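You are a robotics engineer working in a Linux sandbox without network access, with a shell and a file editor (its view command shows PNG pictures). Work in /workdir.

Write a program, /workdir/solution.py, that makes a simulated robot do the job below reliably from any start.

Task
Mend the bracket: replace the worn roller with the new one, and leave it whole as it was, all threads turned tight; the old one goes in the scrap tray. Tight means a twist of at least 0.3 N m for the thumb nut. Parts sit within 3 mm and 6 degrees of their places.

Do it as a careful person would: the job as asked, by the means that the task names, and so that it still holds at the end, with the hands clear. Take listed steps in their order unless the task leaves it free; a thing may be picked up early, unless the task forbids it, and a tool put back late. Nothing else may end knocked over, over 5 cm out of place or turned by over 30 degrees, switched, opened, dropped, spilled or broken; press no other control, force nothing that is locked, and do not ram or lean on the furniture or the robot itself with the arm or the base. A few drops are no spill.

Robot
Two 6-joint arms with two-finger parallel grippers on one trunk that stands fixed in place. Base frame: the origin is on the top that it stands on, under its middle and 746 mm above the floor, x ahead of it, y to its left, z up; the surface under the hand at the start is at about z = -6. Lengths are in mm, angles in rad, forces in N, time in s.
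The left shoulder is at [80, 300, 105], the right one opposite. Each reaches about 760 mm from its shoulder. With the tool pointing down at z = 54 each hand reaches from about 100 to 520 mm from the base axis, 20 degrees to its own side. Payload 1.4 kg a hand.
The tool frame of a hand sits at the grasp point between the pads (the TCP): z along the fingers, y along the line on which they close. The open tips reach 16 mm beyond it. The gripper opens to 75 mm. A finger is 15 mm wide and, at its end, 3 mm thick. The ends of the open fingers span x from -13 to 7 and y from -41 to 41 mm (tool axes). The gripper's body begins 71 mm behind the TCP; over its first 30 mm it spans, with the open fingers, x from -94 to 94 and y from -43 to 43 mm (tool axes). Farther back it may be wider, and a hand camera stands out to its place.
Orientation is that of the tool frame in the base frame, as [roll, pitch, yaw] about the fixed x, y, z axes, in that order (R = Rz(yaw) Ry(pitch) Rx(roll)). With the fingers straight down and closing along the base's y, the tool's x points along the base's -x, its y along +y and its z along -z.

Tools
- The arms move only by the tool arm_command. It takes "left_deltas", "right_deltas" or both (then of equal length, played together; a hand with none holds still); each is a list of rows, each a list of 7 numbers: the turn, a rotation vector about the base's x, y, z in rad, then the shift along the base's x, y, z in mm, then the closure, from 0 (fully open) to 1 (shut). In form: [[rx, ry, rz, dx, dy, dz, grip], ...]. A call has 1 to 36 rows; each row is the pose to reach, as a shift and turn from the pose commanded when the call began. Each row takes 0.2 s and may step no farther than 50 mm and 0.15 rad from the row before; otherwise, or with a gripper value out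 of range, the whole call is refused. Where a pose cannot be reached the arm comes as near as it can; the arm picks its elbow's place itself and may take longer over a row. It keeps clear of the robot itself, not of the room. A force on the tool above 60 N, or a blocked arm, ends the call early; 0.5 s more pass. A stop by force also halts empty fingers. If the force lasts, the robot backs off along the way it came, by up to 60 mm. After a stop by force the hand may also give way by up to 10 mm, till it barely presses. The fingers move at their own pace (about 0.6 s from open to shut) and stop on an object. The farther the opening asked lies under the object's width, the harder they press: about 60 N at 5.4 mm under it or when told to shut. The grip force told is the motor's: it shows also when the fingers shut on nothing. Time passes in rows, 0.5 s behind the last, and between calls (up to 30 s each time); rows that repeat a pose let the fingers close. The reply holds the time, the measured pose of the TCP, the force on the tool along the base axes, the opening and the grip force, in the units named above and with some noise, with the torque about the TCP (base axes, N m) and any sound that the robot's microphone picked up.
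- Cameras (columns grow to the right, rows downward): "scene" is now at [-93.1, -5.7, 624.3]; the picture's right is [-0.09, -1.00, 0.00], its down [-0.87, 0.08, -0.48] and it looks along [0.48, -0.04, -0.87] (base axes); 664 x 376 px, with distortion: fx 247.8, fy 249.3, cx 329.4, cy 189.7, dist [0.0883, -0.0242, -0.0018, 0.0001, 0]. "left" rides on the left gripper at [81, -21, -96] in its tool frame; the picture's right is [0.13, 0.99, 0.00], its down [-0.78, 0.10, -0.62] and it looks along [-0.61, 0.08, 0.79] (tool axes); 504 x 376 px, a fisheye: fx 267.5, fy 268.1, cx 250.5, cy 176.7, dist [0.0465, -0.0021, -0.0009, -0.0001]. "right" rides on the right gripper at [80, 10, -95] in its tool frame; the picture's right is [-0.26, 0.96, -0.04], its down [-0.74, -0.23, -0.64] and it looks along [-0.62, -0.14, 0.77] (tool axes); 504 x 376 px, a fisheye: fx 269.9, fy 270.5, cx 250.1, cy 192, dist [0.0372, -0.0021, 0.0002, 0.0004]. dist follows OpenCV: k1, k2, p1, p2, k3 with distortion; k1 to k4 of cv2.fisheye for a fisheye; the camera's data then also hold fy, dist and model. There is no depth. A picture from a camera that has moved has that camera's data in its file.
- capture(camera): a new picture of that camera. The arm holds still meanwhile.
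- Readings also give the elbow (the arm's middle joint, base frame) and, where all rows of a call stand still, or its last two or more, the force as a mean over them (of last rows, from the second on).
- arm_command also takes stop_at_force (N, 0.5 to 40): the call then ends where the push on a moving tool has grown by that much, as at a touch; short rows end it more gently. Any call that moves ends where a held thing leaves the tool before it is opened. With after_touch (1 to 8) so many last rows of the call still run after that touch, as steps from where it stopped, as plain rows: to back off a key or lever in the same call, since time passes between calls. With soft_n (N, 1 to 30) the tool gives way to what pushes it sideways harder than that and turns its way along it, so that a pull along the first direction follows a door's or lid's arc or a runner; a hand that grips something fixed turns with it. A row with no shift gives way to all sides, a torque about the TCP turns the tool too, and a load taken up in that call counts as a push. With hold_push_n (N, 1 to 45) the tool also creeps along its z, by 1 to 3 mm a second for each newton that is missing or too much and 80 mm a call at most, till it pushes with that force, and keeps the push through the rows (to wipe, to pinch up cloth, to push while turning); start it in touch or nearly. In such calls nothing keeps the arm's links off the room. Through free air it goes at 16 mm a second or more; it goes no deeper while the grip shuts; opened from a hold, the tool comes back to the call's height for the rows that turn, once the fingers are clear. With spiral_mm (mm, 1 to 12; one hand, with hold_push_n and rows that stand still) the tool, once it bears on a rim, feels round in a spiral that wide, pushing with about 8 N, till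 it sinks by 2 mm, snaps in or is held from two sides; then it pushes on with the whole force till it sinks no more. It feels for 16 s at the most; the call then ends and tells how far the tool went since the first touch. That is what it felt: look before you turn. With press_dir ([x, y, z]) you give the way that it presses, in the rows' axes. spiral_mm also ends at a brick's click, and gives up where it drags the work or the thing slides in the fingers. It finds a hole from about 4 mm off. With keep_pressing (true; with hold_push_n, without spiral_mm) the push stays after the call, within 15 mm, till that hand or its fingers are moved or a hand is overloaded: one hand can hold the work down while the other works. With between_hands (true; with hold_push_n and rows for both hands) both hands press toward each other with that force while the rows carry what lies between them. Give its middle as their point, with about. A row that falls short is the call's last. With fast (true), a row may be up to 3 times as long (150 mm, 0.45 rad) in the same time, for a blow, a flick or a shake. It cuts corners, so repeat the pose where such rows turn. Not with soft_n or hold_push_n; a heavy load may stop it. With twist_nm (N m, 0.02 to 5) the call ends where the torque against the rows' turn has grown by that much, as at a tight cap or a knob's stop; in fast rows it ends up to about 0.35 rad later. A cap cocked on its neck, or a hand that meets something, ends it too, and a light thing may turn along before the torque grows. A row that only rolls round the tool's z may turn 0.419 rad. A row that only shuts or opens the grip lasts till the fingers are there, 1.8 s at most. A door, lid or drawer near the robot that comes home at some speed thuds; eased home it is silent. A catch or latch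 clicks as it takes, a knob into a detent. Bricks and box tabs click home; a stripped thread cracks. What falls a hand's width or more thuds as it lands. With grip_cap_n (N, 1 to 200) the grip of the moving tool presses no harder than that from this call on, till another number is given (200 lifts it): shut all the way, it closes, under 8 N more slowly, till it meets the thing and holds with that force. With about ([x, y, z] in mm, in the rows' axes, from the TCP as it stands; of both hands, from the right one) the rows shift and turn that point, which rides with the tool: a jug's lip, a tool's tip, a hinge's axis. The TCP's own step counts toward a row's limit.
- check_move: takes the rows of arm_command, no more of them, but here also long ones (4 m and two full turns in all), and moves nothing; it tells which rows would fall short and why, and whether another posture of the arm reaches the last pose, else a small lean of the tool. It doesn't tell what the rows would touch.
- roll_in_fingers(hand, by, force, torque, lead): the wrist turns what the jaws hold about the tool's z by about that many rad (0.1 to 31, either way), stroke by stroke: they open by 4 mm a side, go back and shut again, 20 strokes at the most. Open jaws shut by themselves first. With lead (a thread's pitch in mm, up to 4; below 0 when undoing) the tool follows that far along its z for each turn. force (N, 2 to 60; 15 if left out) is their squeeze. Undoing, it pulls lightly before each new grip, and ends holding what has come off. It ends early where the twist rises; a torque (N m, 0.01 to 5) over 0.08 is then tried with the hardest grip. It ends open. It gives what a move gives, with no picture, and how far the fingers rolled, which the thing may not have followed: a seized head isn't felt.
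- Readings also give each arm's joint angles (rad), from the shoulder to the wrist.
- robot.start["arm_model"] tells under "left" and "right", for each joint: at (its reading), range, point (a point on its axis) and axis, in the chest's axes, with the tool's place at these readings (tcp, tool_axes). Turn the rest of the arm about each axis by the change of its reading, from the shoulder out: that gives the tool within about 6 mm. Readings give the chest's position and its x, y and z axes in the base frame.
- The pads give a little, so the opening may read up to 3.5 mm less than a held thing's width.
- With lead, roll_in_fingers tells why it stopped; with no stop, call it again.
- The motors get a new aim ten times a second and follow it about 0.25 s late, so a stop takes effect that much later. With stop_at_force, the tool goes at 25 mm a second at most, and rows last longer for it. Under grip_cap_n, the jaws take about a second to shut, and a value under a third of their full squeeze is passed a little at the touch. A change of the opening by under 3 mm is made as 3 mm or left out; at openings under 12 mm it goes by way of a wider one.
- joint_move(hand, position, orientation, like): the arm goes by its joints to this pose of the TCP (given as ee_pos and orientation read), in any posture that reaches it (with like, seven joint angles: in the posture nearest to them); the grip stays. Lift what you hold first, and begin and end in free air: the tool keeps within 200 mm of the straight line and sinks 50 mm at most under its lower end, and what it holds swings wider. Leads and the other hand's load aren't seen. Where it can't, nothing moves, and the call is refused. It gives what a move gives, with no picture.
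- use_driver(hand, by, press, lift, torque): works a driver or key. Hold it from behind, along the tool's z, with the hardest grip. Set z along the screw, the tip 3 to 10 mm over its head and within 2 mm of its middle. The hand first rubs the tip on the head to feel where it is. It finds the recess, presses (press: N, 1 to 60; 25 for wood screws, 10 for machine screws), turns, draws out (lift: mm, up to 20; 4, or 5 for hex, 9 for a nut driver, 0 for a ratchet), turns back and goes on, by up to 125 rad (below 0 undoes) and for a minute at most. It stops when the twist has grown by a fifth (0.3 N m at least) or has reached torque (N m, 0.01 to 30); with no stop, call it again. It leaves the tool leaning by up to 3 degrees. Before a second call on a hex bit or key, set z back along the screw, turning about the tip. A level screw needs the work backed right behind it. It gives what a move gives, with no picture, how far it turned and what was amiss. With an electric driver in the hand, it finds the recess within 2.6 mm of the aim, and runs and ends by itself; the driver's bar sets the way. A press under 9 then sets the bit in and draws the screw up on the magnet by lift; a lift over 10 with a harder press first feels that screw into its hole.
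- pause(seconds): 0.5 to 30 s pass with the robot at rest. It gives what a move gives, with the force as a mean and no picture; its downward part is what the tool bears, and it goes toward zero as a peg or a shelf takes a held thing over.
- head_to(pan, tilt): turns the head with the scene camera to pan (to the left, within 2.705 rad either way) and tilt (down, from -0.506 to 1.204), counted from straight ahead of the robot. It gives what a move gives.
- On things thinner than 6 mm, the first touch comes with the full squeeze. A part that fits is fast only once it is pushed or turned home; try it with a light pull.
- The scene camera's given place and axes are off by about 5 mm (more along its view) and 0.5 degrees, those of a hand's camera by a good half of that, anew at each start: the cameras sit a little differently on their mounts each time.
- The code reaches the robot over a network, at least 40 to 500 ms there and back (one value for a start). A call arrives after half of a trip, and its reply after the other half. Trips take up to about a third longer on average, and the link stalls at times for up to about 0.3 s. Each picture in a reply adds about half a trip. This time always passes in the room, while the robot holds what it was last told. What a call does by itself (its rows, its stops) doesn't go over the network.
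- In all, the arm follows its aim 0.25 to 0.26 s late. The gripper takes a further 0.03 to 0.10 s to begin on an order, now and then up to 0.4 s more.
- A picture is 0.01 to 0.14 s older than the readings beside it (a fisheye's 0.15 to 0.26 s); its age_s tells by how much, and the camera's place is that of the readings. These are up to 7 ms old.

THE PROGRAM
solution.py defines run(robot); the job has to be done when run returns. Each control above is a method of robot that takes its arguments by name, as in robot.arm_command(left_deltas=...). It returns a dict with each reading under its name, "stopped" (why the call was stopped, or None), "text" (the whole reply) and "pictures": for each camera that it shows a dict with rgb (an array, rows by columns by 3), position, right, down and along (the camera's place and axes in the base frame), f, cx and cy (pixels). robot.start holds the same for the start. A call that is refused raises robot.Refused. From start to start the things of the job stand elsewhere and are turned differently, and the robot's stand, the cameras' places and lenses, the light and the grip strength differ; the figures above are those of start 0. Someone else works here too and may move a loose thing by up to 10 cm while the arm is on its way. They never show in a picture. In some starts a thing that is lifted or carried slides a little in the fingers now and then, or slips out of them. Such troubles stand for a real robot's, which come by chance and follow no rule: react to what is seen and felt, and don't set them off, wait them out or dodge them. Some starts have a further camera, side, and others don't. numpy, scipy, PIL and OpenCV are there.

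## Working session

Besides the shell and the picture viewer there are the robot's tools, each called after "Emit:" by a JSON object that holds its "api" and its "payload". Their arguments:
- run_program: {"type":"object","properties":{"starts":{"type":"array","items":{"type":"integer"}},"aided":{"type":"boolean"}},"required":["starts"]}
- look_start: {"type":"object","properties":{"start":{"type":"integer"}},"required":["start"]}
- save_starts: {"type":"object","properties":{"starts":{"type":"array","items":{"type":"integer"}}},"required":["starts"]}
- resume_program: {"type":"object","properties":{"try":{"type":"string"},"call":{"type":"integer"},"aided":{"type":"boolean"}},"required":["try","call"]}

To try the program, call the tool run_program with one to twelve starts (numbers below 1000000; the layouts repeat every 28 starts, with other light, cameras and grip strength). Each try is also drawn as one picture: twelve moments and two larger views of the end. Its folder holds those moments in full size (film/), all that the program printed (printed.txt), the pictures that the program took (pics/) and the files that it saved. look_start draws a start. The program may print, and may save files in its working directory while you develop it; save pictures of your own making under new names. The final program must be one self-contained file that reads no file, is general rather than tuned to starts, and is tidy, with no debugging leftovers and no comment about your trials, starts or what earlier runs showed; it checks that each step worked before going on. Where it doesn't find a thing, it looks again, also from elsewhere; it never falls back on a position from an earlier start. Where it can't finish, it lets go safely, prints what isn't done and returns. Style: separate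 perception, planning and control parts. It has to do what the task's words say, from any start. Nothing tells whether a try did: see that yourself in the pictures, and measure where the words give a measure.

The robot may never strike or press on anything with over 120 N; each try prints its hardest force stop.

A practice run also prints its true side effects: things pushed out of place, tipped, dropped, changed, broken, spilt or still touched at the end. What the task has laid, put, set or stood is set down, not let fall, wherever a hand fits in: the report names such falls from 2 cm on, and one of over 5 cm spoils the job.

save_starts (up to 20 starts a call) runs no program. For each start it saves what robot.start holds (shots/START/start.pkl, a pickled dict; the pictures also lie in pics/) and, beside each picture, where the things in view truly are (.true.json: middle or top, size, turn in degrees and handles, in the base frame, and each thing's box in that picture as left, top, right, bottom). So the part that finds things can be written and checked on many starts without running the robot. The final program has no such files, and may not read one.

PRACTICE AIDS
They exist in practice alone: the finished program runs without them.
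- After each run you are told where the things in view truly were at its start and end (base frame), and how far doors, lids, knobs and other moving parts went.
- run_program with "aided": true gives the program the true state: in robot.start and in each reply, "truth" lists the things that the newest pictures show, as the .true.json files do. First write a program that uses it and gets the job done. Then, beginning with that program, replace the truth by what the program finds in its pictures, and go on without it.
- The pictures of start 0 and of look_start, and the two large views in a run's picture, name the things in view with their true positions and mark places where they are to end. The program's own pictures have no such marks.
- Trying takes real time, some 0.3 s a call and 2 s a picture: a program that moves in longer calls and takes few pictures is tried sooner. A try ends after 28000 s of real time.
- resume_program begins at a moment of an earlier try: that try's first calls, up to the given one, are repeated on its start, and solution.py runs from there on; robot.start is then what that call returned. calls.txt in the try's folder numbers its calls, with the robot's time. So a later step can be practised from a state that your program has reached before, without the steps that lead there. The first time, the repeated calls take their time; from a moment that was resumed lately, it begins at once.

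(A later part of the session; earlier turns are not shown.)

```bash
cd /workdir && cat src/m_arm.py
```

```text
# ======================================================================================
# Control: one arm
# ======================================================================================

class Arm:
    """Moves one hand to true poses and keeps track of what its motors were last told."""

    ROW_SHIFT, ROW_TURN, ROWS = 40.0, 0.14, 36
    JOINT_MARGIN = 0.025
    STIFFNESS = np.array([80.0, 80.0, 80.0, 10.0, 10.0, 5.0])  # N m / rad

    def __init__(self, robot, side, calibration):
        self.robot, self.side, self.calibration = robot, side, calibration
        self.chain = calibration.chains[side]
        self.foot = self.chain.foot
        self.stated_mount = inv(self.chain.rest_tool) @ stated_pose(robot.start["pictures"][side])
        self._read(robot.start)
        self.aim, self.asked_opening = self.angles, self.opening
        self.goal, self.trim, self.usual_trim = self.tool, np.zeros(6), np.zeros(6)
        self.rest, self.swing_radius = drawn_in(self, 0.0), DRAWN_IN
        self.load, self.sounds, self.other = None, "", None

    def _read(self, reply):
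        def reading(name):
            return reply[f"{self.side}_{name}"]
        pose = pose_of(reading("ee_pos"), Rotation.from_euler("xyz", reading("orientation")).as_rotvec())
        coarse = np.array(reading("joint angles"))[JOINTS]
        fine = self.chain.inverse(pose, coarse)
        self.angles = coarse if fine is None else fine
        self.opening, self.text = reading("opening"), reply["text"]
        self.force, self.torque = np.array(reading("ft_force")), np.array(reading("torque"))

    @property
    def tool(self):
        return self.calibration.tool(self.side, self.angles)

    def picture(self):
        picture = self.robot.capture(camera=self.side)["pictures"][self.side]
        self.angles = self.chain.inverse(stated_pose(picture) @ inv(self.stated_mount), self.angles)
        return picture

    def reach(self, tool):
        """Joint readings for a true tool pose, leant outward about the fingertips as far as the wrist needs."""
        axis = np.cross(along(bearing(tips_of(tool) - self.foot)), UP)
        lean, angles = 0.0, None
        while lean < 1.3:
            angles = self.calibration.angles_for(self.side, turned(tool, axis * lean, tips_of(tool)), angles)
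            excess = 0.3 if angles is None else angles[3] - self.chain.limits[3, 1] + self.JOINT_MARGIN
            if excess < 0.003:
                return angles
            lean += excess / 3
        raise Trouble("a pose is out of the arm's reach")

    def misfit(self, tool):
        """By how much a pose would take a joint too near to its limit."""
        angles = self.calibration.angles_for(self.side, tool)
        return 9.0 if angles is None else max(0.0, 2 * self.JOINT_MARGIN - self.chain.slack(angles))

    def _accepts(self, tools, others=()):
        rows = self._rows(map(self.reach, tools)) | (self.other._rows(map(self.other.reach, others)) if others else {})
        return "every row is in reach" in self.robot.check_move(**rows)["text"]

    def may_go(self, *tools):
        """Whether the robot takes these poses to be clear of itself."""
        return self._accepts(tools)

    def may_go_beside(self, rest, tools, other_tool):
        """The same, once the other hand has gone to a pose while this one waits at a rest."""
        other = self.other
        route = [other.goal] + other.arc(other.overhead(other.goal), other.overhead(other_tool))[::4] + [other_tool]
        return self._accepts([rest] * len(route) + tools, route + [other_tool] * len(tools))

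    def balls(self, tool=None, opening=None):
        """Centres and radii of balls that cover the hand and the arm, as they are or with the tool at a pose."""
        angles = self.angles if tool is None else self.reach(tool)
        centres, radii = hand_balls(opening or self.opening, self.calibration.mounts[self.side])
        pivots = self.chain.forward(angles)[1]
        links = np.vstack([np.linspace(a, b, 9) for a, b in zip(pivots[:3], pivots[1:])])
        return (np.vstack([apply(self.calibration.tool(self.side, angles), centres), links]),
                np.r_[radii, np.full(len(links), 42.0)])

    def _rows(self, steps):
        origin = self.chain.forward(self.aim)[0]
        closure = float(np.clip(1 - self.asked_opening / FULL_OPENING, 0, 1))
        poses = [self.chain.forward(angles)[0] for angles in steps]
        return {f"{self.side}_deltas": [np.r_[turn_between(origin, pose), (pose - origin)[:3, 3], closure].tolist()
                                        for pose in poses]}

    def play(self, stops, **options):
        """Goes through a list of joint readings, a row or more for each. Tells whether a twist ended it."""
        steps, pace = [self.aim], 2.2 if options.get("fast") else 1
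        for angles in stops:
            for count in itertools.count(1):
                between = np.linspace(steps[-1], angles, count + 1)
                poses = [self.chain.forward(a)[0] for a in between]
                moves = np.array([six_of(inv(a) @ b) for a, b in zip(poses, poses[1:])]).reshape(-1, 2, 3)
                if (norm(moves, axis=2) / pace <= [self.ROW_SHIFT, self.ROW_TURN]).all():
                    break
            steps += list(between[1:])
        for first in range(1, len(steps), self.ROWS):
            batch = steps[first:first + self.ROWS]
            reply = self.robot.arm_command(**self._rows(batch), **options)
            self._read(reply)
            self.other._read(reply)
            if reply["stopped"]:  # a stop leaves both hands commanded to where they are
                self.other.aim = self.other.angles
            self.sounds += "".join(line for line in self.text.splitlines() if line.startswith("heard"))
            self.calibration.arm_moved(self.side)
            cut = reply["stopped"] or "out of reach" * ("out of reach" in self.text)
            self.aim = self.angles if cut else batch[-1]
            if cut:
                self.goal = self.tool
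            if self.load and ("left the tool" in cut or self.opening < self.load.kind.width * self.calibration.size - 7):
                raise Trouble(f"the {self.let_go().name} slipped out of the fingers")
            if cut:
                if "twist" in cut or "torque" in cut:
                    return True
                raise Trouble(f"the {self.side} arm was cut short: {cut}")
        return False

    def follow(self, tools, opening=None, **options):
        self.asked_opening = self.asked_opening if opening is None else opening
        stops = [self.reach(pose_of(self.trim[:3]) @ turned(tool, self.trim[3:], tips_of(tool))) for tool in tools]
        self.goal = tools[-1]
        return self.play(stops, **options)

    @staticmethod
    def line(start, end, step):
        shift, turn = tips_of(end) - tips_of(start), turn_between(start, end)
        count = int(max(norm(shift) / step, norm(turn) / 0.12)) + 1
        return [pose_of(shift * share) @ turned(start, turn * share, tips_of(start))
                for share in np.linspace(0, 1, count + 1)[1:]]

    def arc(self, start, end):
        """A way round the arm's foot, drawn in for a wide swing, that keeps the wrist's roll in its range."""
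        def polar(tool):
            tips = tips_of(tool) - self.foot
            swing, heading = bearing(tips), heading_of(tool)
            slant = rotation(-UP * swing) @ turn_between(hand_pose(tips, heading), tool)
            return np.r_[norm(tips[:2]), swing, tips[2], wrap(heading - swing), slant]
        corners = [polar(start), polar(end)]
        if abs(corners[1][1] - corners[0][1]) > 0.45:
            radius = max(self.swing_radius, 240 * bool(self.load and not self.load.kind.is_round))
            corners[1:1] = [np.r_[min(corner[0], radius), corner[1:4], corner[4:] / 3] for corner in corners]
        tools = []
        for first, last in zip(corners, corners[1:]):
            change = last - first
            count = np.ceil(max(norm(change[:3] * [1, max(first[0], last[0]), 1]) / 28,
                                norm([change[1] + change[3], *change[4:]]) / 0.125))
            for radius, swing, height, roll, *slant in np.linspace(first, last, int(count) + 1)[1:]:
                tips = self.foot + along(swing) * radius + UP * height
                tools.append(turned(hand_pose(tips, swing + roll), rotation(UP * swing) @ slant, tips))
        return tools

    def move(self, tool, step=10.0, opening=None):
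        """Goes straight to a pose, by about step mm a row."""
        self.trim = (self.trim + self.usual_trim) / 2
        self.follow(self.line(self.goal, tool, step), opening)

    def overhead(self, tool):
        """The pose straight above this one at which the hand and its load pass over the bracket."""
        lowest = tips_of(tool)[2] if not self.load else min(tips_of(tool)[2], (tool @ self.load.grip)[2, 3])
        return raised(tool, max(0.0, CARRY - lowest))

    def travel(self, tool, opening=None):
        """Goes up, across and down to a pose."""
        up, over = self.overhead(self.goal), self.overhead(tool)
        if opening is not None and (up - self.goal)[2, 3] > 30:
            self.move(up, 20)
        self.trim = self.usual_trim
        self.follow(self.line(self.goal, up, 20) + self.arc(up, over) + self.line(over, tool, 18) + [tool], opening)
        self.settle(8.0)

    def settle(self, tolerance, lever=0.0):
        """Trims the command till the hand rests near its goal. A lever makes its attitude count as well."""
        goal = self.calibration.tool(self.side, self.reach(self.goal))
        limit = np.array([4, 4, 6, 0.02, 0.02, 0.02])
        for last in (False, False, False, True):
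            miss = np.r_[tips_of(goal) - tips_of(self.tool), turn_between(self.tool, goal)]
            self.usual_trim = 0.8 * self.usual_trim + 0.2 * np.clip(self.trim + miss, -limit, limit)
            if last or norm(miss * [1, 1, 0.8, lever / 3, lever / 3, lever]) < tolerance:
                break
            self.trim = np.clip(self.trim + 0.7 * miss, -2 * limit, 2 * limit)
            self.follow([self.goal])
        if norm(miss[:3]) > 10:
            self.goal = self.tool
            raise Trouble(f"something is in the {self.side} hand's way")

    def lead_for(self, force, torque=(0, 0, 0)):
        """How far the motors' aim must lead the soft joints for the fingertips to exert a force and a torque."""
        tool, pivots, axes = self.chain.forward(self.angles)
        return (axes * (np.cross(tips_of(tool) - pivots, force) / 1000 + torque)).sum(1) / self.STIFFNESS

    def shut(self, squeeze):
        self.asked_opening = 0.0
        for _ in range(1 if squeeze >= 8 else 5):  # the jaws close slowly for a light grip
            before = self.opening
            self.play([self.aim], grip_cap_n=squeeze)
            if self.opening > before - 0.6:
                break

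    def open(self, opening):
        self.asked_opening = opening
        self.play([self.aim])

    def let_go(self):
        part, self.load = self.load, None
        part.holder = None
        self.open(part.kind.width + 12)
        return part
```

```bash
cd /workdir && head -c 29000 src/n_job.py
```

```text
# ======================================================================================
# Control: handling the parts
# ======================================================================================

class Handler:
    """Finds, picks up, lays down, takes off and fits single parts."""

    def __init__(self, robot):
        calibration = Calibration(robot.start)
        self.arms = [Arm(robot, side, calibration) for side in ("right", "left")]
        self.worker, self.helper = self.arms
        self.worker.other, self.helper.other = self.helper, self.worker
        self.scene = Scene(robot, calibration, self.arms)
        self.planner = Planner(self.scene)
        self.holding = False

    def go_to_rest(self, arm):
        if norm(arm.goal - arm.rest) > 1:
            arm.travel(arm.rest, None if arm.load else FULL_OPENING)

    def make_way(self, arm):
        """Takes the other arm back to its rest, unless it holds the plate."""
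        if not self.holding:
            self.go_to_rest(arm.other)

    def look_around(self):
        """Photos from the fixed cameras, then from each hand in turn, near and far."""
        yield from map(self.scene.chart_table, self.scene.fixed_photos())
        for radius, arm in itertools.product((DRAWN_IN, 315), (self.worker, self.helper)):
            self.make_way(arm)
            for tool in self.planner.table_views(arm, radius):
                arm.travel(tool, None if arm.load else FULL_OPENING)
                yield self.scene.chart_table(self.scene.photo(arm))
            yield from map(self.scene.chart_table, self.scene.fixed_photos())

    def look_at_bracket(self, arm):
        photo = self.scene.look_at_bracket(arm)
        if not photo:
            any(map(self.scene.follow_bracket, self.scene.fixed_photos()))
            raise Trouble("the bracket isn't where it was")
        return photo

    def hover(self, arm, aim, opening=None):
        """Goes to a pose that aim() gives by the bracket's place, till a look confirms that place."""
        for _ in range(4):
            arm.travel(aim(), opening)
            photo = self.look_at_bracket(arm)
            if norm(tips_of(aim()) - tips_of(arm.tool)) < 10:
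                break
        return photo

    def look_at_post(self, part):
        """Notes how high a part stands on its post, if it is there."""
        arm, scene = self.worker, self.scene
        self.make_way(arm)
        grasp, part.rise = self.planner.post_grasp(arm, part), part.rise or UNSEATED
        photo = self.hover(arm, lambda: arm.overhead(scene.seat(part) @ grasp), FULL_OPENING)
        rise = scene.height_over_seat(part, photo, part.rise)
        part.rise = None if rise is None else rise * (rise > 2.3)

    def search(self, part):
        """Finds a part whose place isn't known."""
        part.pose = None
        if not any(self.scene.spot(part, photo) for photo in self.look_around()):
            part.decoys.clear()
            raise Trouble(f"the {part.name} can't be found")

    def grip(self, arm, part, squeeze=None):
        """Shuts the fingers on a part and notes how it sits in them."""
        kind, size, pose = part.kind, self.scene.size, self.scene.pose(part)
        arm.shut(squeeze or kind.squeeze)
        tool, point = arm.tool, kind.grip_point * size
        depth = apply(inv(pose), tips_of(tool))[2]
        too_deep = part.rise is not None and depth < 0.5
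        if too_deep or depth > kind.solids[0].profile[-1, 1] * size - 1.8 or not -5 < arm.opening - kind.width * size < 2.5:
            part.pose = part.rise = None
            arm.open(kind.width + 14)
            raise Trouble(f"the fingers missed the {part.name}")
        heading = heading_of(tool)
        turn = 0.0 if kind.is_round or np.cos(heading - yaw_of(pose)) > 0 else np.pi
        part.grip = part.first_grip = inv(hand_pose(point, turn, np.arcsin(tool[:3, 2] @ along(heading))))
        part.grip[:3, 3] += (apply(inv(tool) @ pose, point) - apply(part.grip, point)) * [1, 0, 1]
        part.grip_doubt = spread(1.0, 0.3, 0.5, 0.005, 0.008, 1e-4 if kind.is_round else 0.006)
        part.holder, part.pose, part.rise, arm.load = arm, None, None, part

    def release(self, part, pose=None, rise=None):
        part.pose, part.rise = pose, rise
        part.holder.let_go()

    def pick_up(self, arm, part, leans, onward=None):
        """Picks up a loose part, following it if it has been moved. False if no such grasp reaches it."""
        scene, kind = self.scene, part.kind
        for _ in range(6):
            if part.pose is None:
                self.search(part)
            self.make_way(arm)
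            grasp = self.planner.table_grasp(arm, part, leans, onward)
            if grasp is None:
                return False
            planned = part.pose
            arm.travel(raised(planned @ grasp, 70), FULL_OPENING)
            if not scene.spot(part, scene.photo(arm)):
                part.decoys.append(planned[:3, 3])
                part.pose = None
            elif norm((part.pose - planned)[:3, 3]) < 8:
                planned = part.pose
                arm.move(raised(planned @ grasp, kind.solids[0].profile[-1, 1] - kind.grip_point[2] + 8), 12, kind.width + 14)
                arm.settle(2.0)
                if scene.spot(part, scene.photo(arm)) and norm((part.pose - planned)[:3, 3]) < 6:
                    arm.move(part.pose @ inv(planned) @ arm.goal)
                    arm.move(part.pose @ grasp, 5)
                    arm.settle(1.0)
                    self.grip(arm, part)
                    arm.move(raised(arm.goal, 20), 7)
                    return True
        raise Trouble(f"the {part.name} isn't where it was seen")

    def set_down(self, part, pose):
        """Lowers a held part till it bears on what is under the pose, lets it go and sees that it stays."""
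        arm, scene = part.holder, self.scene
        arm.move(raised(pose, 18) @ inv(part.grip), 18)
        scene.gauge(part, scene.photo(arm))
        arm.move(raised(pose, 7) @ inv(part.grip), 6)
        arm.settle(2.0)
        for depth in (4, 7, 10):
            arm.move(raised(pose, -depth) @ inv(part.grip), 3)
            if scene.pose(part)[2, 3] > pose[2, 3] - depth + 1.5:
                break
        rest = scene.pose(part)
        arm.move(raised(arm.goal, 2))
        self.release(part, flat_pose(*rest[:2, 3], yaw_of(rest), rest[2, 3]))
        arm.move(raised(arm.goal, 45), 12)

    def lay_aside(self, part, taker=None):
        """Sets a held part down on a free place of the table."""
        arm, scene = part.holder, self.scene
        for _ in range(5):
            pose = self.planner.parking(arm, part, taker or arm, None if taker else self.helper)
            arm.travel(arm.overhead(pose @ inv(part.grip)))
            if scene.is_free(part.kind, pose, scene.photo(arm)):
                self.set_down(part, pose)
                if not scene.spot(part, scene.photo(arm)):
                    part.pose = None
                    raise Trouble(f"the {part.name} didn't stay where it was put")
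                return
        raise Trouble(f"there is no free place for the {part.name}")

    def fetch(self, arm, part, onward):
        """Gets a loose part into an arm's fingers, by way of a nearer place on the table if need be."""
        for _ in range(3):
            if part.holder is arm and self.planner.setting(arm, part.kind, inv(part.grip), onward)[1] < 0.15:
                return
            if part.holder:
                self.lay_aside(part, arm)
            if self.pick_up(arm, part, SMALL_LEANS, onward):
                return
            if not any(self.pick_up(hand, part, ALL_LEANS)
                       for hand in sorted(self.arms, key=lambda hand: norm(part.pose[:3, 3] - hand.foot))):
                break
            self.lay_aside(part, arm)
        if not part.holder:
            part.decoys.append(part.pose[:3, 3])
            part.pose = None
        raise Trouble(f"the {part.name} is out of reach")

    def reach_down_to(self, part, grasp):
        """Puts the worker's open fingers round a part that is on its post."""
        arm, scene = self.worker, self.scene
        self.hover(arm, lambda: scene.on_bracket(part.post, HOVER) @ grasp, part.kind.width + 14)
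        arm.move(scene.on_bracket(part.post, HOVER) @ grasp)
        arm.settle(2.5)
        arm.move(scene.pose(part) @ grasp, 8)
        arm.settle(1.0)

    def height_of(self, part):
        """The height of a held part's underside at its higher hole, in the bracket's nominal size."""
        holes = [(x * self.scene.size, 0, 0) for x in part.kind.holes]
        return apply(self.scene.pose(part), holes)[:, 2].max() / self.scene.size

    def wiggle(self, part, sideways, down=0.0):
        """Pushes a held part round in circles, and swings a long one, so that it finds its way past an edge."""
        arm, twist = part.holder, sideways * np.ptp(part.kind.holes) / 2500
        centre = arm.aim + arm.lead_for(-UP * down)
        arm.play([centre + arm.lead_for(along(angle) * sideways, UP * twist * np.sin(angle * 0.75))
                  for angle in np.arange(16) * np.pi / 4] + [centre])

    def draw_off(self, part):
        """Draws a held part straight up off its post, without lifting the bracket along."""
        arm, size = part.holder, self.scene.size
        for _ in range(16):
            height = self.height_of(part)
            if height > POST_TOP + 3:
                return
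            lag = (arm.goal @ part.grip)[2, 3] - height * size
            arm.move(raised(arm.goal, 15 - lag), 4)
            if self.height_of(part) < height + 4:
                self.wiggle(part, 1.0)
        raise Trouble(f"the {part.name} sticks on its post")

    def take_off(self, part):
        self.make_way(self.worker)
        self.reach_down_to(part, self.planner.post_grasp(self.worker, part))
        self.grip(self.worker, part, max(15, part.kind.squeeze))
        self.draw_off(part)

    def line_up(self, part):
        """Brings a held part just over its post."""
        arm, scene = part.holder, self.scene
        self.make_way(arm)
        over = scene.on_bracket(part.post, HOVER)
        spin = inv(over) @ self.planner.setting(arm, part.kind, inv(part.grip), over, 1.0)[0]

        def aim(height=HOVER):
            return scene.on_bracket(part.post, height) @ spin @ inv(part.grip)
        if not scene.gauge(part, self.hover(arm, lambda: aim(HOVER + 8))):
            self.lay_aside(part)
            raise Trouble(f"the {part.name} sits askew in the fingers")
        arm.move(aim(), 4)
        scene.gauge(part, self.look_at_bracket(arm))
        arm.move(aim(POST_TOP + 3), 2)
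        arm.settle(0.9, np.ptp(part.kind.holes) / 2)

    def slide_down(self, part, floor):
        """Slides a held part down its post to about the floor, working it past the edges on the way."""
        arm, size = part.holder, self.scene.size

        def push_to(height, below):
            """Lowers the part to a height and pushes on lightly. Tells whether it gets below the other height."""
            goal = raised(arm.goal, height * size - (arm.goal @ part.grip)[2, 3])
            if self.height_of(part) > height + 10:
                arm.move(raised(goal, 5), 5)
            arm.move(goal, 2)
            arm.play([arm.aim + arm.lead_for(-UP * force) for force in (0.7, 1.4, 2.0)])
            for sideways in (1.0, 1.5, 2.0, 2.5, 3.0):
                if self.height_of(part) < below:
                    break
                self.wiggle(part, sideways, 0.2)
            return self.height_of(part) < below
        edges = [edge for edge in (POST_TOP, PIN_TOP if part.kind is IDLER else SHANK_TOP)
                 if floor < edge < self.height_of(part) + 2]
        if not (all(push_to(edge - 1.5, edge - 2.7) for edge in edges)
                and (push_to(floor - 1, floor + 2.5) or self.height_of(part) < floor + 6)):
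            self.draw_off(part)
            raise Trouble(f"the {part.name} caught on its post")
        arm.move(raised(arm.goal, -1.5))

    def touch_plate(self, part):
        """Sets the helper's fingertips on the plate. Returns a way to work on the part that stays free."""
        helper, scene = self.helper, self.scene
        back = inv(scene.calibration.bracket)

        def now(tool, height=0.0):
            return raised(scene.calibration.bracket @ back @ tool, height)
        way, self.worker.rest, tools, press = self.planner.hold(self.worker, helper, part)
        self.make_way(helper)
        self.hover(helper, lambda: now(pose_of(-100 * press[:3, 2] * [1, 1, 0]) @ press, CARRY), FULL_OPENING)
        helper.move(now(press, CARRY), 20, PRESS_OPENING)
        helper.move(now(press, 25), 15)
        self.look_at_bracket(helper)
        helper.move(now(press, 8), 6)
        helper.settle(2.0)
        if not self.worker.may_go(*map(now, tools)):
            raise Trouble("the hands would be in each other's way")
        helper.move(now(press, -3), 3)
        return way

    def bear_down(self):
        helper = self.helper
        helper.play([helper.aim + helper.lead_for(-UP * force) for force in np.linspace(0, HOLDING_FORCE, 9)])

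    @contextlib.contextmanager
    def plate_held(self, part):
        """Has the helper press the plate down while the worker is at a part, and gives the way to work on it."""
        way, helper = self.touch_plate(part), self.helper
        self.bear_down()
        self.holding = True
        try:
            yield way
        finally:
            self.holding = False
            self.get_clear(self.worker)
            self.go_to_rest(self.worker)
            self.ease_off(helper)
            self.go_to_rest(helper)

    def get_clear(self, arm):
        """Lets go of a held part that is still on its post."""
        part = arm.load
        if part and self.height_of(part) < POST_TOP - 2 and self.scene.over_plate(tips_of(arm.tool)):
            self.release(part, rise=max(UNSEATED, self.height_of(part) - SEATS[NUT]) if part.kind is NUT else UNSEATED)

    def ease_off(self, arm):
        """Takes a push or a pull away by degrees."""
        arm.play(np.linspace(arm.aim, arm.reach(arm.goal), 7)[1:])

    def pull_off_ring(self, ring):
        """Pulls the ring off its tight seat while the helper holds the plate down."""
        arm = self.worker
        with self.plate_held(ring) as grasp:
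            self.reach_down_to(ring, grasp)
            self.grip(arm, ring)
            unloaded, height = arm.aim, self.height_of(ring)
            for force in np.arange(3, 32, 2):
                arm.play([unloaded + arm.lead_for(UP * (force - less)) for less in (1, 0)])
                if self.height_of(ring) > height + 5:
                    break
            arm.goal = raised(arm.goal, (self.height_of(ring) - height) * self.scene.size)
            self.draw_off(ring)

    def press_on_ring(self, ring):
        """Pushes the ring home with the fingertips on its top, astride the post."""
        arm = self.worker
        top = self.scene.on_bracket(ring.post, SEATS[RING] + RING.height)[:3, 3]
        touch = pose_of(top - tips_of(arm.goal)) @ arm.goal
        arm.move(raised(touch, 9))
        arm.open(17.0)
        arm.settle(1.0)
        arm.move(raised(touch, -2), 4)
        unloaded = arm.aim
        for force in np.arange(3, 53, 3):
            if "snap" in arm.sounds:
                break
            arm.play([unloaded + arm.lead_for(-UP * (force - less)) for less in (1.5, 0)])
        self.ease_off(arm)
        arm.move(raised(touch, 9))
        arm.open(RING.width + 12)
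        if "snap" not in arm.sounds:
            raise Trouble("the retaining ring doesn't snap on")

    def turn_nut(self, nut, angle, step=0.13, lift=0.0, **options):
        """Turns the worker's hand about a nut's post, following the thread if it holds the nut."""
        arm, axis = self.worker, self.scene.seat(nut)[:3, 3]
        climb = THREAD_PITCH * self.scene.size / (2 * np.pi) if arm.load else 0.0
        tools = [raised(turned(arm.goal, UP * a, axis), climb * a) for a in np.linspace(0, angle, int(abs(angle) / step) + 2)]
        return arm.follow(tools[1:] + [raised(tools[-1], lift)], **options)

    def regrip_nut(self, nut, rise, heading, lean, squeeze):
        """Lets a nut go, turns the hand back to a heading and grips it anew."""
        arm, scene = self.worker, self.scene
        self.release(nut, rise=rise)
        facing = bearing(scene.seat(nut)[:3, 3] - arm.foot)
        self.turn_nut(nut, wrap(heading - facing) - wrap(heading_of(arm.goal) - facing), 0.28, fast=True)
        self.look_at_bracket(arm)
        arm.move(scene.pose(nut) @ self.planner.grasp_of(NUT, heading - yaw_of(scene.pose(nut)), lean))
        arm.settle(1.5)
        self.grip(arm, nut, squeeze)

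    def unscrew(self, nut):
        """Undoes a nut stroke by stroke till it follows a light pull."""
        arm, scene, rise = self.worker, self.scene, nut.rise
        with self.plate_held(nut) as (lean, sweep):
            start = bearing(scene.seat(nut)[:3, 3] - arm.foot) - sweep
            self.reach_down_to(nut, self.planner.grasp_of(NUT, start - yaw_of(scene.seat(nut)), lean))
            self.grip(arm, nut, 55)
            for stroke in range(int(25 / sweep)):
                height = self.height_of(nut)
                self.turn_nut(nut, 2 * sweep, 0.13 if stroke else 0.06, lift=7.5)
                if self.height_of(nut) > height + 3.3:
                    return self.draw_off(nut)
                arm.move(raised(arm.goal, -7.5))
                rise = min(rise + THREAD_PITCH * scene.size * sweep / np.pi, THREAD_LENGTH)
                self.regrip_nut(nut, rise, start, lean, NUT.squeeze)
            raise Trouble("a thumb nut doesn't come off")

    def screw_on(self, nut, lean, sweep):
        """Runs a held nut down its thread, slowly near the end, and tightens it."""
        arm, scene = self.worker, self.scene
        facing = bearing(scene.seat(nut)[:3, 3] - arm.foot)
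        climb = THREAD_PITCH * scene.size / (2 * np.pi)
        rise, drag = min(self.height_of(nut) - SEATS[NUT], THREAD_LENGTH) * scene.size, [0.05]
        for _ in range(int(25 / sweep)):
            angle = -sweep - wrap(heading_of(arm.goal) - facing)
            rise = max(rise + climb * angle, UNSEATED)
            if self.turn_nut(nut, angle, 0.13 if rise > 1.2 else 0.07, twist_nm=0.2):
                self.bear_down()
                self.regrip_nut(nut, rise, facing + 0.6, lean, 60)
                if self.tighten(nut, np.median(drag)):
                    return self.release(nut, rise=UNSEATED)
            drag.append(arm.torque[2])
            self.regrip_nut(nut, rise, facing + sweep, lean, NUT.squeeze)
        raise Trouble("a thumb nut doesn't get tight")

    def tighten(self, nut, drag):
        """Twists a held nut till it resists with the wanted torque beyond the wrist's own drag."""
        arm, felt = self.worker, [0.0, 0.0]
        for _ in range(40):
            self.turn_nut(nut, -0.03)
            felt.append(arm.torque[2] - drag)
            if np.mean(felt[-3:]) > NUT_TORQUE:
                return True
        return False


# ======================================================================================
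# Control: the job
# ======================================================================================

HOLDING_FORCE = 16.0
NUT_TORQUE = 0.48
ATTEMPTS = 6


class Job(Handler):
    """The steps of the repair. Each can be begun again from whatever state a mishap has left."""

    def get_bearings(self):
        scene = self.scene
        start_photos = list(scene.fixed_photos(scene.robot.start["pictures"]))
        if not any(map(scene.find_bracket, itertools.chain(start_photos, self.look_around()))):
            raise Trouble("the bracket can't be found")
        self.worker, self.helper = self.planner.worker_and_helper()
        self.make_way(self.worker)
        photos = []
        for tool in self.planner.bracket_views(self.worker):
            self.worker.travel(tool, FULL_OPENING)
            photos += filter(None, [scene.look_at_bracket(self.worker, (0.01, 15, 50))])
        if len(photos) < 3:
            raise Trouble("the hand camera doesn't show the bracket")
        self.post = scene.name_rollers(photos)
        photos = list(map(scene.chart_table, photos + start_photos))
        photos += itertools.islice(self.look_around(), 3 + 2 * len(scene.fixed_cameras))
        scene.tray = next((tray for tray in map(find_tray, photos[::-1]) if tray is not None), None)
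        roller = scene.parts[ROLLER, self.post]
        if not any(scene.spot(roller, photo) for photo in photos[::-1]):
            self.search(roller)
        for arm in self.arms:
            arm.swing_radius = self.planner.swing_radius(arm)

    def track_down(self, part):
        """Finds a part that has got lost: it may be on its post."""
        if self.scene.pose(part) is None:
            self.look_at_post(part)
        if self.scene.pose(part) is None:
            self.search(part)

    def remove(self, part, taker=None):
        self.track_down(part)
        if part.rise is not None:
            {NUT: self.unscrew, RING: self.pull_off_ring}.get(part.kind, self.take_off)(part)
        elif not part.holder:
            self.fetch(self.worker, part, self.scene.on_bracket(part.post, HOVER))
        self.lay_aside(part, taker)

    def put_on_post(self, part):
        """Gets a part, that is held or already on its post, as far down as it slides."""
        if part.holder:
            self.line_up(part)
        else:
            self.reach_down_to(part, self.planner.post_grasp(self.worker, part))
            self.grip(self.worker, part)
        self.slide_down(part, SEATS[part.kind] + THREAD_LENGTH * (part.kind is NUT))

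    def install(self, part):
        self.track_down(part)
        if part.rise is None:
            self.fetch(self.worker, part, self.scene.on_bracket(part.post, HOVER))
            self.worker.sounds = ""
        if part.kind is NUT:
            with self.plate_held(part) as strokes:
                self.put_on_post(part)
                self.screw_on(part, *strokes)
        else:
            self.put_on_post(part)
            self.release(part, rise=UNSEATED)
        if part.kind is RING:
            self.press_on_ring(part)
        self.look_at_post(part)
        if not part.seated:
            raise Trouble(f"the {part.name} isn't on its seat")

    def locate_tray(self):
        self.scene.tray = next((tray for tray in map(find_tray, self.look_around()) if tray is not None), None)
        if self.scene.tray is None:
            raise Trouble("the scrap tray can't be found")

    def scrap(self, part):
        scene = self.scene
        if scene.tray is None:
            self.locate_tray()
        arm = min(self.arms, key=lambda arm: norm(scene.tray[:3, 3] - arm.foot))
        self.track_down(part)
        if part.rise is not None:
            self.take_off(part)
        self.fetch(arm, part, raised(scene.tray, TRAY_FLOOR))
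        for _ in range(3):
            pose = self.planner.setting(arm, part.kind, inv(part.grip), raised(scene.tray, TRAY_FLOOR))[0]
            arm.travel(arm.overhead(pose @ inv(part.grip)))
            if scene.spot_tray(scene.photo(arm)) and norm((scene.tray - pose)[:2, 3]) < 25:
                pose[:2, 3] = scene.tray[:2, 3]
                arm.move(arm.overhead(pose @ inv(part.grip)))
                return self.set_down(part, pose)
            self.go_to_rest(arm)
            self.locate_tray()
        raise Trouble("the scrap tray isn't where it was seen")

    def withdraw(self):
        for arm in self.arms:
            self.go_to_rest(arm)

    def steps(self):
        """What is to be done after a first look: pairs of words and an action."""
        parts = self.scene.parts
        stack = [parts[kind, post] for kind in (NUT, BUSH) for post in (-POST_X, POST_X)]
        stack += [parts[IDLER, 0], parts[BRACE, 0], parts[SPACER, self.post], parts[RING, self.post]]
        steps = [(f"take off the {part.name}", functools.partial(self.remove, part)) for part in stack]
        steps += [("put the worn roller in the scrap tray", functools.partial(self.scrap, parts[WORN_ROLLER, self.post]))]
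        steps += [(f"fit the {part.name}", functools.partial(self.install, part))
                  for part in [parts[ROLLER, self.post]] + stack[::-1]]
        return steps + [("take the hands clear", self.withdraw)]

    def attempt(self, words, action):
        for _ in range(ATTEMPTS):
            try:
                action()
                return True
            except (Trouble, self.scene.robot.Refused) as trouble:
                print(f"While trying to {words}: {trouble}")
        return False

    def give_up(self, undone):
        print("Not done:", "; ".join(undone))
        for arm in self.arms:
            self.attempt("lay down what is held", lambda: arm.load and self.lay_aside(arm.load))
        self.attempt("take the hands clear", self.withdraw)


def run(robot):
    job = Job(robot)
    if not job.attempt("find the things", job.get_bearings):
        return job.give_up(["the whole repair"])
    steps = job.steps()
    for number, (words, action) in enumerate(steps):
        if not job.attempt(words, action):
            return job.give_up([words for words, _ in steps[number:]])
    print("The roller is replaced and both thumb nuts are tight.")
```

```bash
cd /workdir && cat src/f_overhead.py && cat src/e_calib.py && cat tools/rec.py tools/build.sh tools/ed.py tools/onetry.py
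```

```text
# ======================================================================================
# Perception: the table seen from above
# ======================================================================================

CELL = 3.0
GRID = np.stack(np.meshgrid(np.arange(-120, 780, CELL), np.arange(-750, 750, CELL), [0.0], indexing="ij"), -1)[:, :, 0]


def at_cells(chart, points):
    cells = ((points - GRID[0, 0])[..., :2] / CELL).round().astype(int).clip(0, np.array(chart.shape[:2]) - 1)
    return chart[cells[..., 0], cells[..., 1]]


class Blob:
    """A patch of one colour: how strong it is, its middle, its long side's bearing and its extent."""

    def __init__(self, strength, points):
        middle, extent, degrees = cv2.minAreaRect(points[:, :2].astype(np.float32))
        self.strength, self.middle = strength, np.r_[middle, 0.0]
        self.yaw = np.radians(degrees + 90 * (extent[1] > extent[0]))
        self.width, self.length = np.sort(extent) + CELL


class Overhead:
    """The logarithmic colours of a photo, laid out on a level plane."""

    def __init__(self, photo, level):
        points = GRID + UP * level
        sight = points - photo.camera[:3, 3]
        self.seen = photo.shows(points) & (-sight[..., 2] > 0.36 * norm(sight, axis=-1))
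        self.seen &= sight @ photo.camera[:3, 2] > 0.56 * norm(sight, axis=-1)
        rgb = cv2.remap(photo.rgb, photo.pixels(points).astype(np.float32), None, cv2.INTER_LINEAR)
        self.colours = np.log(rgb + 12)

    def smooth(self, chart, width):
        seen = self.seen.astype(np.float32)
        return cv2.GaussianBlur(chart * seen, (0, 0), width / CELL) / (cv2.GaussianBlur(seen, (0, 0), width / CELL) + 1e-6)

    def plain(self, sample, steepest):
        """The cells that form one even surface with most of the sample cells, shadows of a soft slope aside."""
        sample = sample & self.seen
        if sample.sum() < 100:
            return np.zeros_like(self.seen)
        change = self.colours - np.median(self.colours[sample], axis=0)
        change = np.array([self.smooth(change[..., k], 2.5) for k in range(3)])
        light = change.mean(0)
        slope = norm(np.gradient(change, CELL, axis=(1, 2)), axis=0).max(0)
        even = self.seen & (norm(change - light, axis=0) < 0.16) & (np.abs(light) < 0.8) & (slope < steepest)
        labels = ndimage.label(ndimage.binary_opening(even, iterations=2))[0]
        return (labels > 0) & (np.bincount(labels[sample], minlength=labels.max() + 1) > 0.06 * sample.sum())[labels]

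    def blobs(self, colour, width, count, where=True):
        """The patches, of about this width, that stand out most by a colour from what is round them."""
        seen, signal = self.seen & where, self.colours @ np.float32(colour)
        signal = np.where(self.seen, self.smooth(signal, 2), self.smooth(signal, 2 * width))
        around = cv2.medianBlur((128 + 24 * (signal - np.median(signal[self.seen]))).clip(0, 255).astype(np.uint8),
                                2 * int(2 * width / CELL) + 1)
        signal = ndimage.grey_closing(signal - np.median(signal[self.seen]), 5) - (around - 127.5) / 24
        merit, found = self.smooth(np.maximum(signal, 0) * seen, width / 4) * seen, []
        while len(found) < count and merit.max() > 0.12:
            peak = np.unravel_index(merit.argmax(), merit.shape)
            distance = norm(GRID - GRID[peak], axis=-1)
            labels = ndimage.label(seen & ((signal > 0.55 * merit[peak]) | (distance < width / 3)) & (distance < 260))[0]
            patch = labels == labels[peak]
            found.append(Blob(merit[peak], GRID[patch]))
            merit[ndimage.binary_dilation(patch, iterations=3) | (distance < width)] = 0
        return found


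def bracket_guesses(photo):
    """Poses of the bracket that pairs of nut-like patches suggest."""
    nuts = [blob for blob in Overhead(photo, 106).blobs(NUT.colour, NUT.width, 8) if blob.length < 70]
    return [flat_pose(*(a.middle + b.middle)[:2] / 2, bearing(b.middle - a.middle))
            for a in nuts for b in nuts if abs(norm(b.middle - a.middle) - 1.92 * POST_X) < 25]


def find_tray(photo):
    """The pose of the scrap tray, if the photo shows all of it."""
    for blob in Overhead(photo, TRAY_HEIGHT / 2).blobs(RED, 80, 3):
        if 95 < blob.width < 160 and 115 < blob.length < 185 and blob.strength > 0.3:
            return flat_pose(*blob.middle[:2], blob.yaw)
    return None


# ======================================================================================
# Perception: where the hands truly are
# ======================================================================================

JOINTS = [0, 1, 3, 4, 5, 6]  # the readings list a fixed joint among the six that move
TABLE_UNDER_BASE = 4.0


class Chain:
    """The kinematics of one arm as its motors tell them."""

    def __init__(self, start, side):
        model, chest = start["arm_model"][side], np.array(start["chest position"])
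        self.rest = np.array(model["at"])[JOINTS]
        self.limits = np.array(model["range"])[JOINTS]
        self.pivots = np.array(model["point"])[JOINTS] + chest
        axes = np.array(model["axis"])[JOINTS]
        self.axes = axes / norm(axes, axis=1, keepdims=True)
        self.rest_tool = pose_of(np.array(model["tcp"]) + chest)
        self.rest_tool[:3, :3] = Rotation.from_matrix(np.array(model["tool_axes"]).T).as_matrix()
        self.foot = self.pivots[0] * [1, 1, 0]

    def forward(self, angles):
        """The tool's pose, and the joints' pivots and axes."""
        motion, pivots, axes = np.eye(4), [], []
        for pivot, axis, turn in zip(self.pivots, self.axes, angles - self.rest):
            pivots.append(motion[:3, :3] @ pivot + motion[:3, 3])
            axes.append(motion[:3, :3] @ axis)
            step = pose_of(turn=axis * turn)
            step[:3, 3] = pivot - step[:3, :3] @ pivot
            motion = motion @ step
        return motion @ self.rest_tool, np.array(pivots), np.array(axes)

    def inverse(self, pose, angles=None):
        """Joint angles for a pose, regardless of their limits; None if it is too far."""
        if angles is None:
            swing = bearing(pose[:3, 3] - self.foot)
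            heading = bearing(np.cross(pose[:3, 1], UP))
            angles = self.rest.copy()
            angles[[0, 5]] = np.array([swing, wrap(heading - swing)]) * np.sign(self.axes[[0, 5], 2])
        for _ in range(40):
            tool, pivots, axes = self.forward(angles)
            turn = cv2.Rodrigues(pose[:3, :3] @ tool[:3, :3].T)[0][:, 0]
            miss = np.r_[pose[:3, 3] - tool[:3, 3], 200 * turn]
            if norm(miss) < 0.01:
                return angles
            slopes = np.hstack([np.cross(axes, tool[:3, 3] - pivots), 200 * axes])
            step = np.linalg.solve(slopes @ slopes.T + 10 * np.eye(6), slopes @ miss)
            angles = angles + step * min(1, 0.4 / np.abs(step).max())
        return None

    def slack(self, angles):
        """How far the nearest joint is from its limit."""
        return np.minimum(angles - self.limits[:, 0], self.limits[:, 1] - angles).min()

    def loads(self, angles):
        """The torque of the arm's own weight on each joint, roughly, in N m."""
        tool, pivots, axes = self.forward(angles)
        centres = np.array([pivots[0], (pivots[1] + pivots[2]) / 2, (pivots[2] + pivots[3]) / 2,
                            pivots[3], pivots[4], pivots[5] + 40 * tool[:3, 2]])
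        weights = np.triu(np.tile([0, 12.0, 9.0, 5.0, 4.0, 8.0], (6, 1))) / 1000
        levers = weights @ centres - weights.sum(1)[:, None] * pivots
        return levers[:, 0] * axes[:, 1] - levers[:, 1] * axes[:, 0]


class Calibration:
    """A Kalman filter over each arm's errors, the size of the things and the bracket's place.

    An arm errs by its joints' zeros, their sag under load, the seat of its base, the seat of its
    camera, and the play in its joints, which is new after each move.
    """

    ARM_DOUBT = dict(zero=[0.01, 0.015, 0.015, 0.04, 0.04, 0.04], sag=[1e-5, 0.001, 0.002, 0.003, 0.003, 1e-5],
                     base=[7, 7, 6, 0.015, 0.015, 0.015], mount=[0.15] * 3 + [0.001] * 3,
                     play=[0.002, 0.0008, 0.001, 0.001, 0.0012, 0.002])
    USUAL_SAG = [0, 0.0006, 0.0015, 0.011, 0.005, 0]

    def __init__(self, start):
        self.chains = {side: Chain(start, side) for side in ("left", "right")}
        self.mounts = {}
        doubts = {(side, name): sigmas for side in self.chains for name, sigmas in self.ARM_DOUBT.items()}
        doubts.update(size=[0.04], bracket=[8, 8, 0.04])
        ends = np.cumsum([len(sigmas) for sigmas in doubts.values()])
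        self.slots = {key: np.arange(end - len(doubts[key]), end) for key, end in zip(doubts, ends)}
        self.state = np.zeros(ends[-1])
        self.doubt = spread(*np.concatenate(list(doubts.values())))
        self.state[self.slots["size"]] = 0.96
        for side in self.chains:
            self.state[self.slots[side, "sag"]] = self.USUAL_SAG
            self.state[self.slots[side, "base"][2]] = TABLE_UNDER_BASE

    @property
    def size(self):
        return self.state[self.slots["size"][0]]

    @property
    def bracket(self):
        return flat_pose(*self.state[self.slots["bracket"]])

    def reset(self, key, values, sigmas):
        slot = self.slots[key]
        self.state[slot] = values
        self.doubt[slot] = self.doubt[:, slot] = 0
        self.doubt[slot, slot] = np.square(sigmas)

    def place_bracket(self, pose):
        self.reset("bracket", [*pose[:2, 3], yaw_of(pose)], [8, 8, 0.04])

    def loosen(self, key, sigmas):
        self.doubt[self.slots[key], self.slots[key]] += np.square(sigmas)

    def arm_moved(self, side):
        self.reset((side, "play"), 0, self.ARM_DOUBT["play"])

    def _errors(self, side, angles, state):
        zero, sag, play = (state[self.slots[side, name]] for name in ("zero", "sag", "play"))
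        return zero + play + sag * self.chains[side].loads(angles)

    def tool(self, side, angles, state=None):
        """The tool's true pose at these joint readings."""
        state = self.state if state is None else state
        bent = angles + self._errors(side, angles, state)
        return nudge(state[self.slots[side, "base"]]) @ self.chains[side].forward(bent)[0]

    def camera(self, side, angles, state=None):
        state = self.state if state is None else state
        return self.tool(side, angles, state) @ nudge(state[self.slots[side, "mount"]]) @ self.mounts[side]

    def angles_for(self, side, tool, near=None):
        """The joint readings at which the tool truly has this pose; None if it is too far."""
        bent = self.chains[side].inverse(inv(nudge(self.state[self.slots[side, "base"]])) @ tool, near)
        if bent is None:
            return None
        angles = bent - self._errors(side, bent, self.state)
        return bent - self._errors(side, angles, self.state)

    def sensitivity(self, side, angles, frame=None):
        """How a frame (by default the bracket's) seems to move in the hand's camera with the state."""
        def seen(state):
            pose = flat_pose(*state[self.slots["bracket"]]) if frame is None else frame
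            pose = inv(self.camera(side, angles, state)) @ pose
            pose[:3, 3] *= self.size / state[self.slots["size"][0]]
            return pose
        back = inv(seen(self.state))
        change = jacobian(lambda state: back @ seen(state), self.state)
        return change[[0, 1, 2, 2, 0, 1], [3, 3, 3, 1, 2, 0]]

    def learn(self, sensitivity, match):
        """Takes in a match of the bracket."""
        shared = self.doubt @ sensitivity.T
        gain = shared @ inv(np.eye(6) + match.information @ sensitivity @ shared)
        self.state = self.state + gain @ match.pull
        self.doubt = self.doubt - gain @ match.information @ shared.T
        self.doubt = (self.doubt + self.doubt.T) / 2




# ---- development only: records every call, traces, checkpoints
import pickle as _pickle, time as _time, traceback as _tb, sys as _sys
class _Rec:
    def __init__(s,robot): s._r=robot; s.start=robot.start; s.Refused=robot.Refused; s.log=[]; s.truth=robot.start.get('truth'); s.n=0; s.views=[]; s.t=0
    def __getattr__(s,name):
        def call(**kw):
            t=_time.time(); s.n+=1; r=getattr(s._r,name)(**kw); q=dict(r); s.truth=r.get('truth',s.truth); s.t=r.get('time',s.t)
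            q['pictures']={k:{**p,'rgb':cv2.imencode('.png',p['rgb'])[1]} for k,p in r.get('pictures',{}).items()}
            for p in r.get('pictures',{}).values(): p['n']=s.n
            s.log.append((name,kw,q,_time.time()-t,s.n))
            ex=[l[:230] for l in r['text'].split('\n') if not l.startswith(('left_','right_','time','chest','head','taken','stops so far','every row is in')) and 'joints allow' not in l]
            if ex: print('   #',s.n,name,ex)
            return r
        return call
_G=globals(); _J=[None]; _R=[None]
class _P(_pickle.Pickler):
    def persistent_id(s,o):
        if isinstance(o,_Rec): return 'robot'
        if isinstance(o,(Kind,type)):
            for k,v in _G.items():
                if v is o and (isinstance(o,Kind) or o.__module__==Kind.__module__): return k
class _U(_pickle.Unpickler):
    def persistent_load(s,k): return _R[0] if k=='robot' else _G[k]
def _st(a):
    sc=_J[0].scene; B=inv(sc.calibration.bracket); T=B@a.tool; e=six_of(inv(a.goal@TO_TIPS)@a.tool@TO_TIPS)*[1,1,1,1e3,1e3,1e3]
    t=f"{a.side[0]} tips {(tips_of(T)/sc.size).round(1)} err {e.round(1)} F {a.force} Tz {a.torque[2]} o {a.opening}"
    if a.load: P=B@sc.pose(a.load); t+=f" part {(apply(P,[(x*sc.size,0,0) for x in a.load.kind.holes])/sc.size).round(1).ravel()}"
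    return t
def _trace(cls,name,after):
    f=getattr(cls,name)
    def g(*a,**k):
        r=f(*a,**k); t=after(r,*a,**k)
        if t: print(f' {_R[0].n} {name}',t)
        return r
    setattr(cls,name,g)
def _caller():
    f=_sys._getframe(); out=[]
    while f and len(out)<3:
        if f.f_code.co_name not in('g','<lambda>','_caller','follow','<genexpr>'): out.append(f.f_code.co_name)
        f=f.f_back
    return '<'.join(out)
_pi=Photo.__init__
def _init(s,picture,camera): _pi(s,picture,camera); s.n=picture.get('n',0)
Photo.__init__=_init
def _m(m,ph,model,size,doubt,others=(),good=1):
    mo=model[0][1]@nudge(m.offset)@inv(model[0][1])
    _R[0].views.append(dict(n=ph.n,tag=_caller(),camera=ph.camera,pose=mo@model[0][1],size=size,pts=ph.edges([(q,mo@p) for q,p in model],size,others)[0],blocked=np.packbits(ph.blocked)))
    return f"[{_caller()}] n={m.count} q={m.quality:.2f} {(m.offset*[1,1,1,57,57,57]).round(1)}"
_trace(Photo,'match',_m)
_trace(Arm,'play',lambda r,a,*x,**k:f'[{_caller()}] '+_st(a))
_trace(Scene,'gauge',lambda r,s,part,ph:f'{r} '+_st(part.holder))
_trace(Scene,'spot',lambda r,s,part,ph,**k:f'{part.name} {r} '+(str(part.pose[:3,3].round(1)) if r else ''))
_at=Job.attempt; _K=[-1]
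def _attempt(s,words,action):
    _J[0]=s; R=_R[0]
    if _K[0]<RESUME[1] if RESUME else False: _K[0]+=1; return True
    if STOP is not None and _K[0]>=STOP: raise SystemExit
    print(f'== step {_K[0]} {words} call {R.n} t {R.t} size {s.scene.size:.4f} bracket',s.scene.calibration.state[-3:]*[1,1,57.3]); _P(open(f'state{_K[0]}.pkl','wb')).dump((R.n,R.start,s.__dict__)); _K[0]+=1
    return _at(s,words,action)
Job.attempt=_attempt
_ji=Job.__init__
def _jinit(s,robot):
    if not RESUME: return _ji(s,robot)
    robot.n,robot.start,d=_U(open(f'/workdir/runs/{RESUME[0]}/state{RESUME[1]}.pkl','rb')).load(); _ji(s,robot); s.__dict__.update(d); s.arms[0].other,s.arms[1].other=s.arms[::-1]
Job.__init__=_jinit
_run=run
def run(robot):
    np.set_printoptions(precision=2,suppress=True,linewidth=250)
    R=_R[0]=_Rec(robot); t=_time.time(); out=_sys.stdout; _sys.stdout=open('trace.txt','w',buffering=1)
    try: _run(R)
    except SystemExit: pass
    except Exception: print('CRASH',_tb.format_exc().replace('\n','\nCRASH '))
    finally:
        _sys.stdout=out; L=open('trace.txt').read().split('\n')
        print('\n'.join(l[:200] for l in L if l and not l.startswith((' ','==')))[-900:]); print([l[:60] for l in L if l.startswith('==')][-1:])
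        _pickle.dump((R.start,R.log),open('log.pkl','wb')); _pickle.dump(R.views,open('views.pkl','wb')); print('real',round(_time.time()-t),'cpu',round(_time.process_time()))
Arm.sounds=""
Handler.holding=False
#!/bin/bash
# build.sh [run step [stop]] [extra files via EXTRA]
cd /workdir
{ cat src/*.py; echo; if [ -n "$1" -a "$1" != "-" ]; then echo "RESUME=('$1',$2)"; else echo RESUME=None; fi; echo "STOP=${3:-None}"; cat $EXTRA tools/rec.py; } > solution.py
python -m py_compile solution.py && { [ -n "$1" -a "$1" != "-" ] && grep "== step $2 " runs/$1/trace.txt; true; }
import glob
def rep(old,new):
    hits=[(p,open(p).read()) for p in sorted(glob.glob('/workdir/src/*.py'))]
    hits=[(p,s) for p,s in hits if old in s]
    assert len(hits)==1 and hits[0][1].count(old)==1,(len(hits),old)
    open(hits[0][0],'w').write(hits[0][1].replace(old,new))
def between(a,b,new):
    "replaces from a up to (not including) b"
    hits=[(p,open(p).read()) for p in sorted(glob.glob('/workdir/src/*.py'))]
    hits=[(p,s) for p,s in hits if a in s]
    assert len(hits)==1 and hits[0][1].count(a)==1,(len(hits),a)
    p,s=hits[0]; i=s.index(a); k=s.index(b,i+1) if b else len(s)
    open(p,'w').write(s[:i]+new+s[k:])
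ATTEMPTS=2
def _gu(s,undone): print('Not done',undone[0])
Job.give_up=_gu
```

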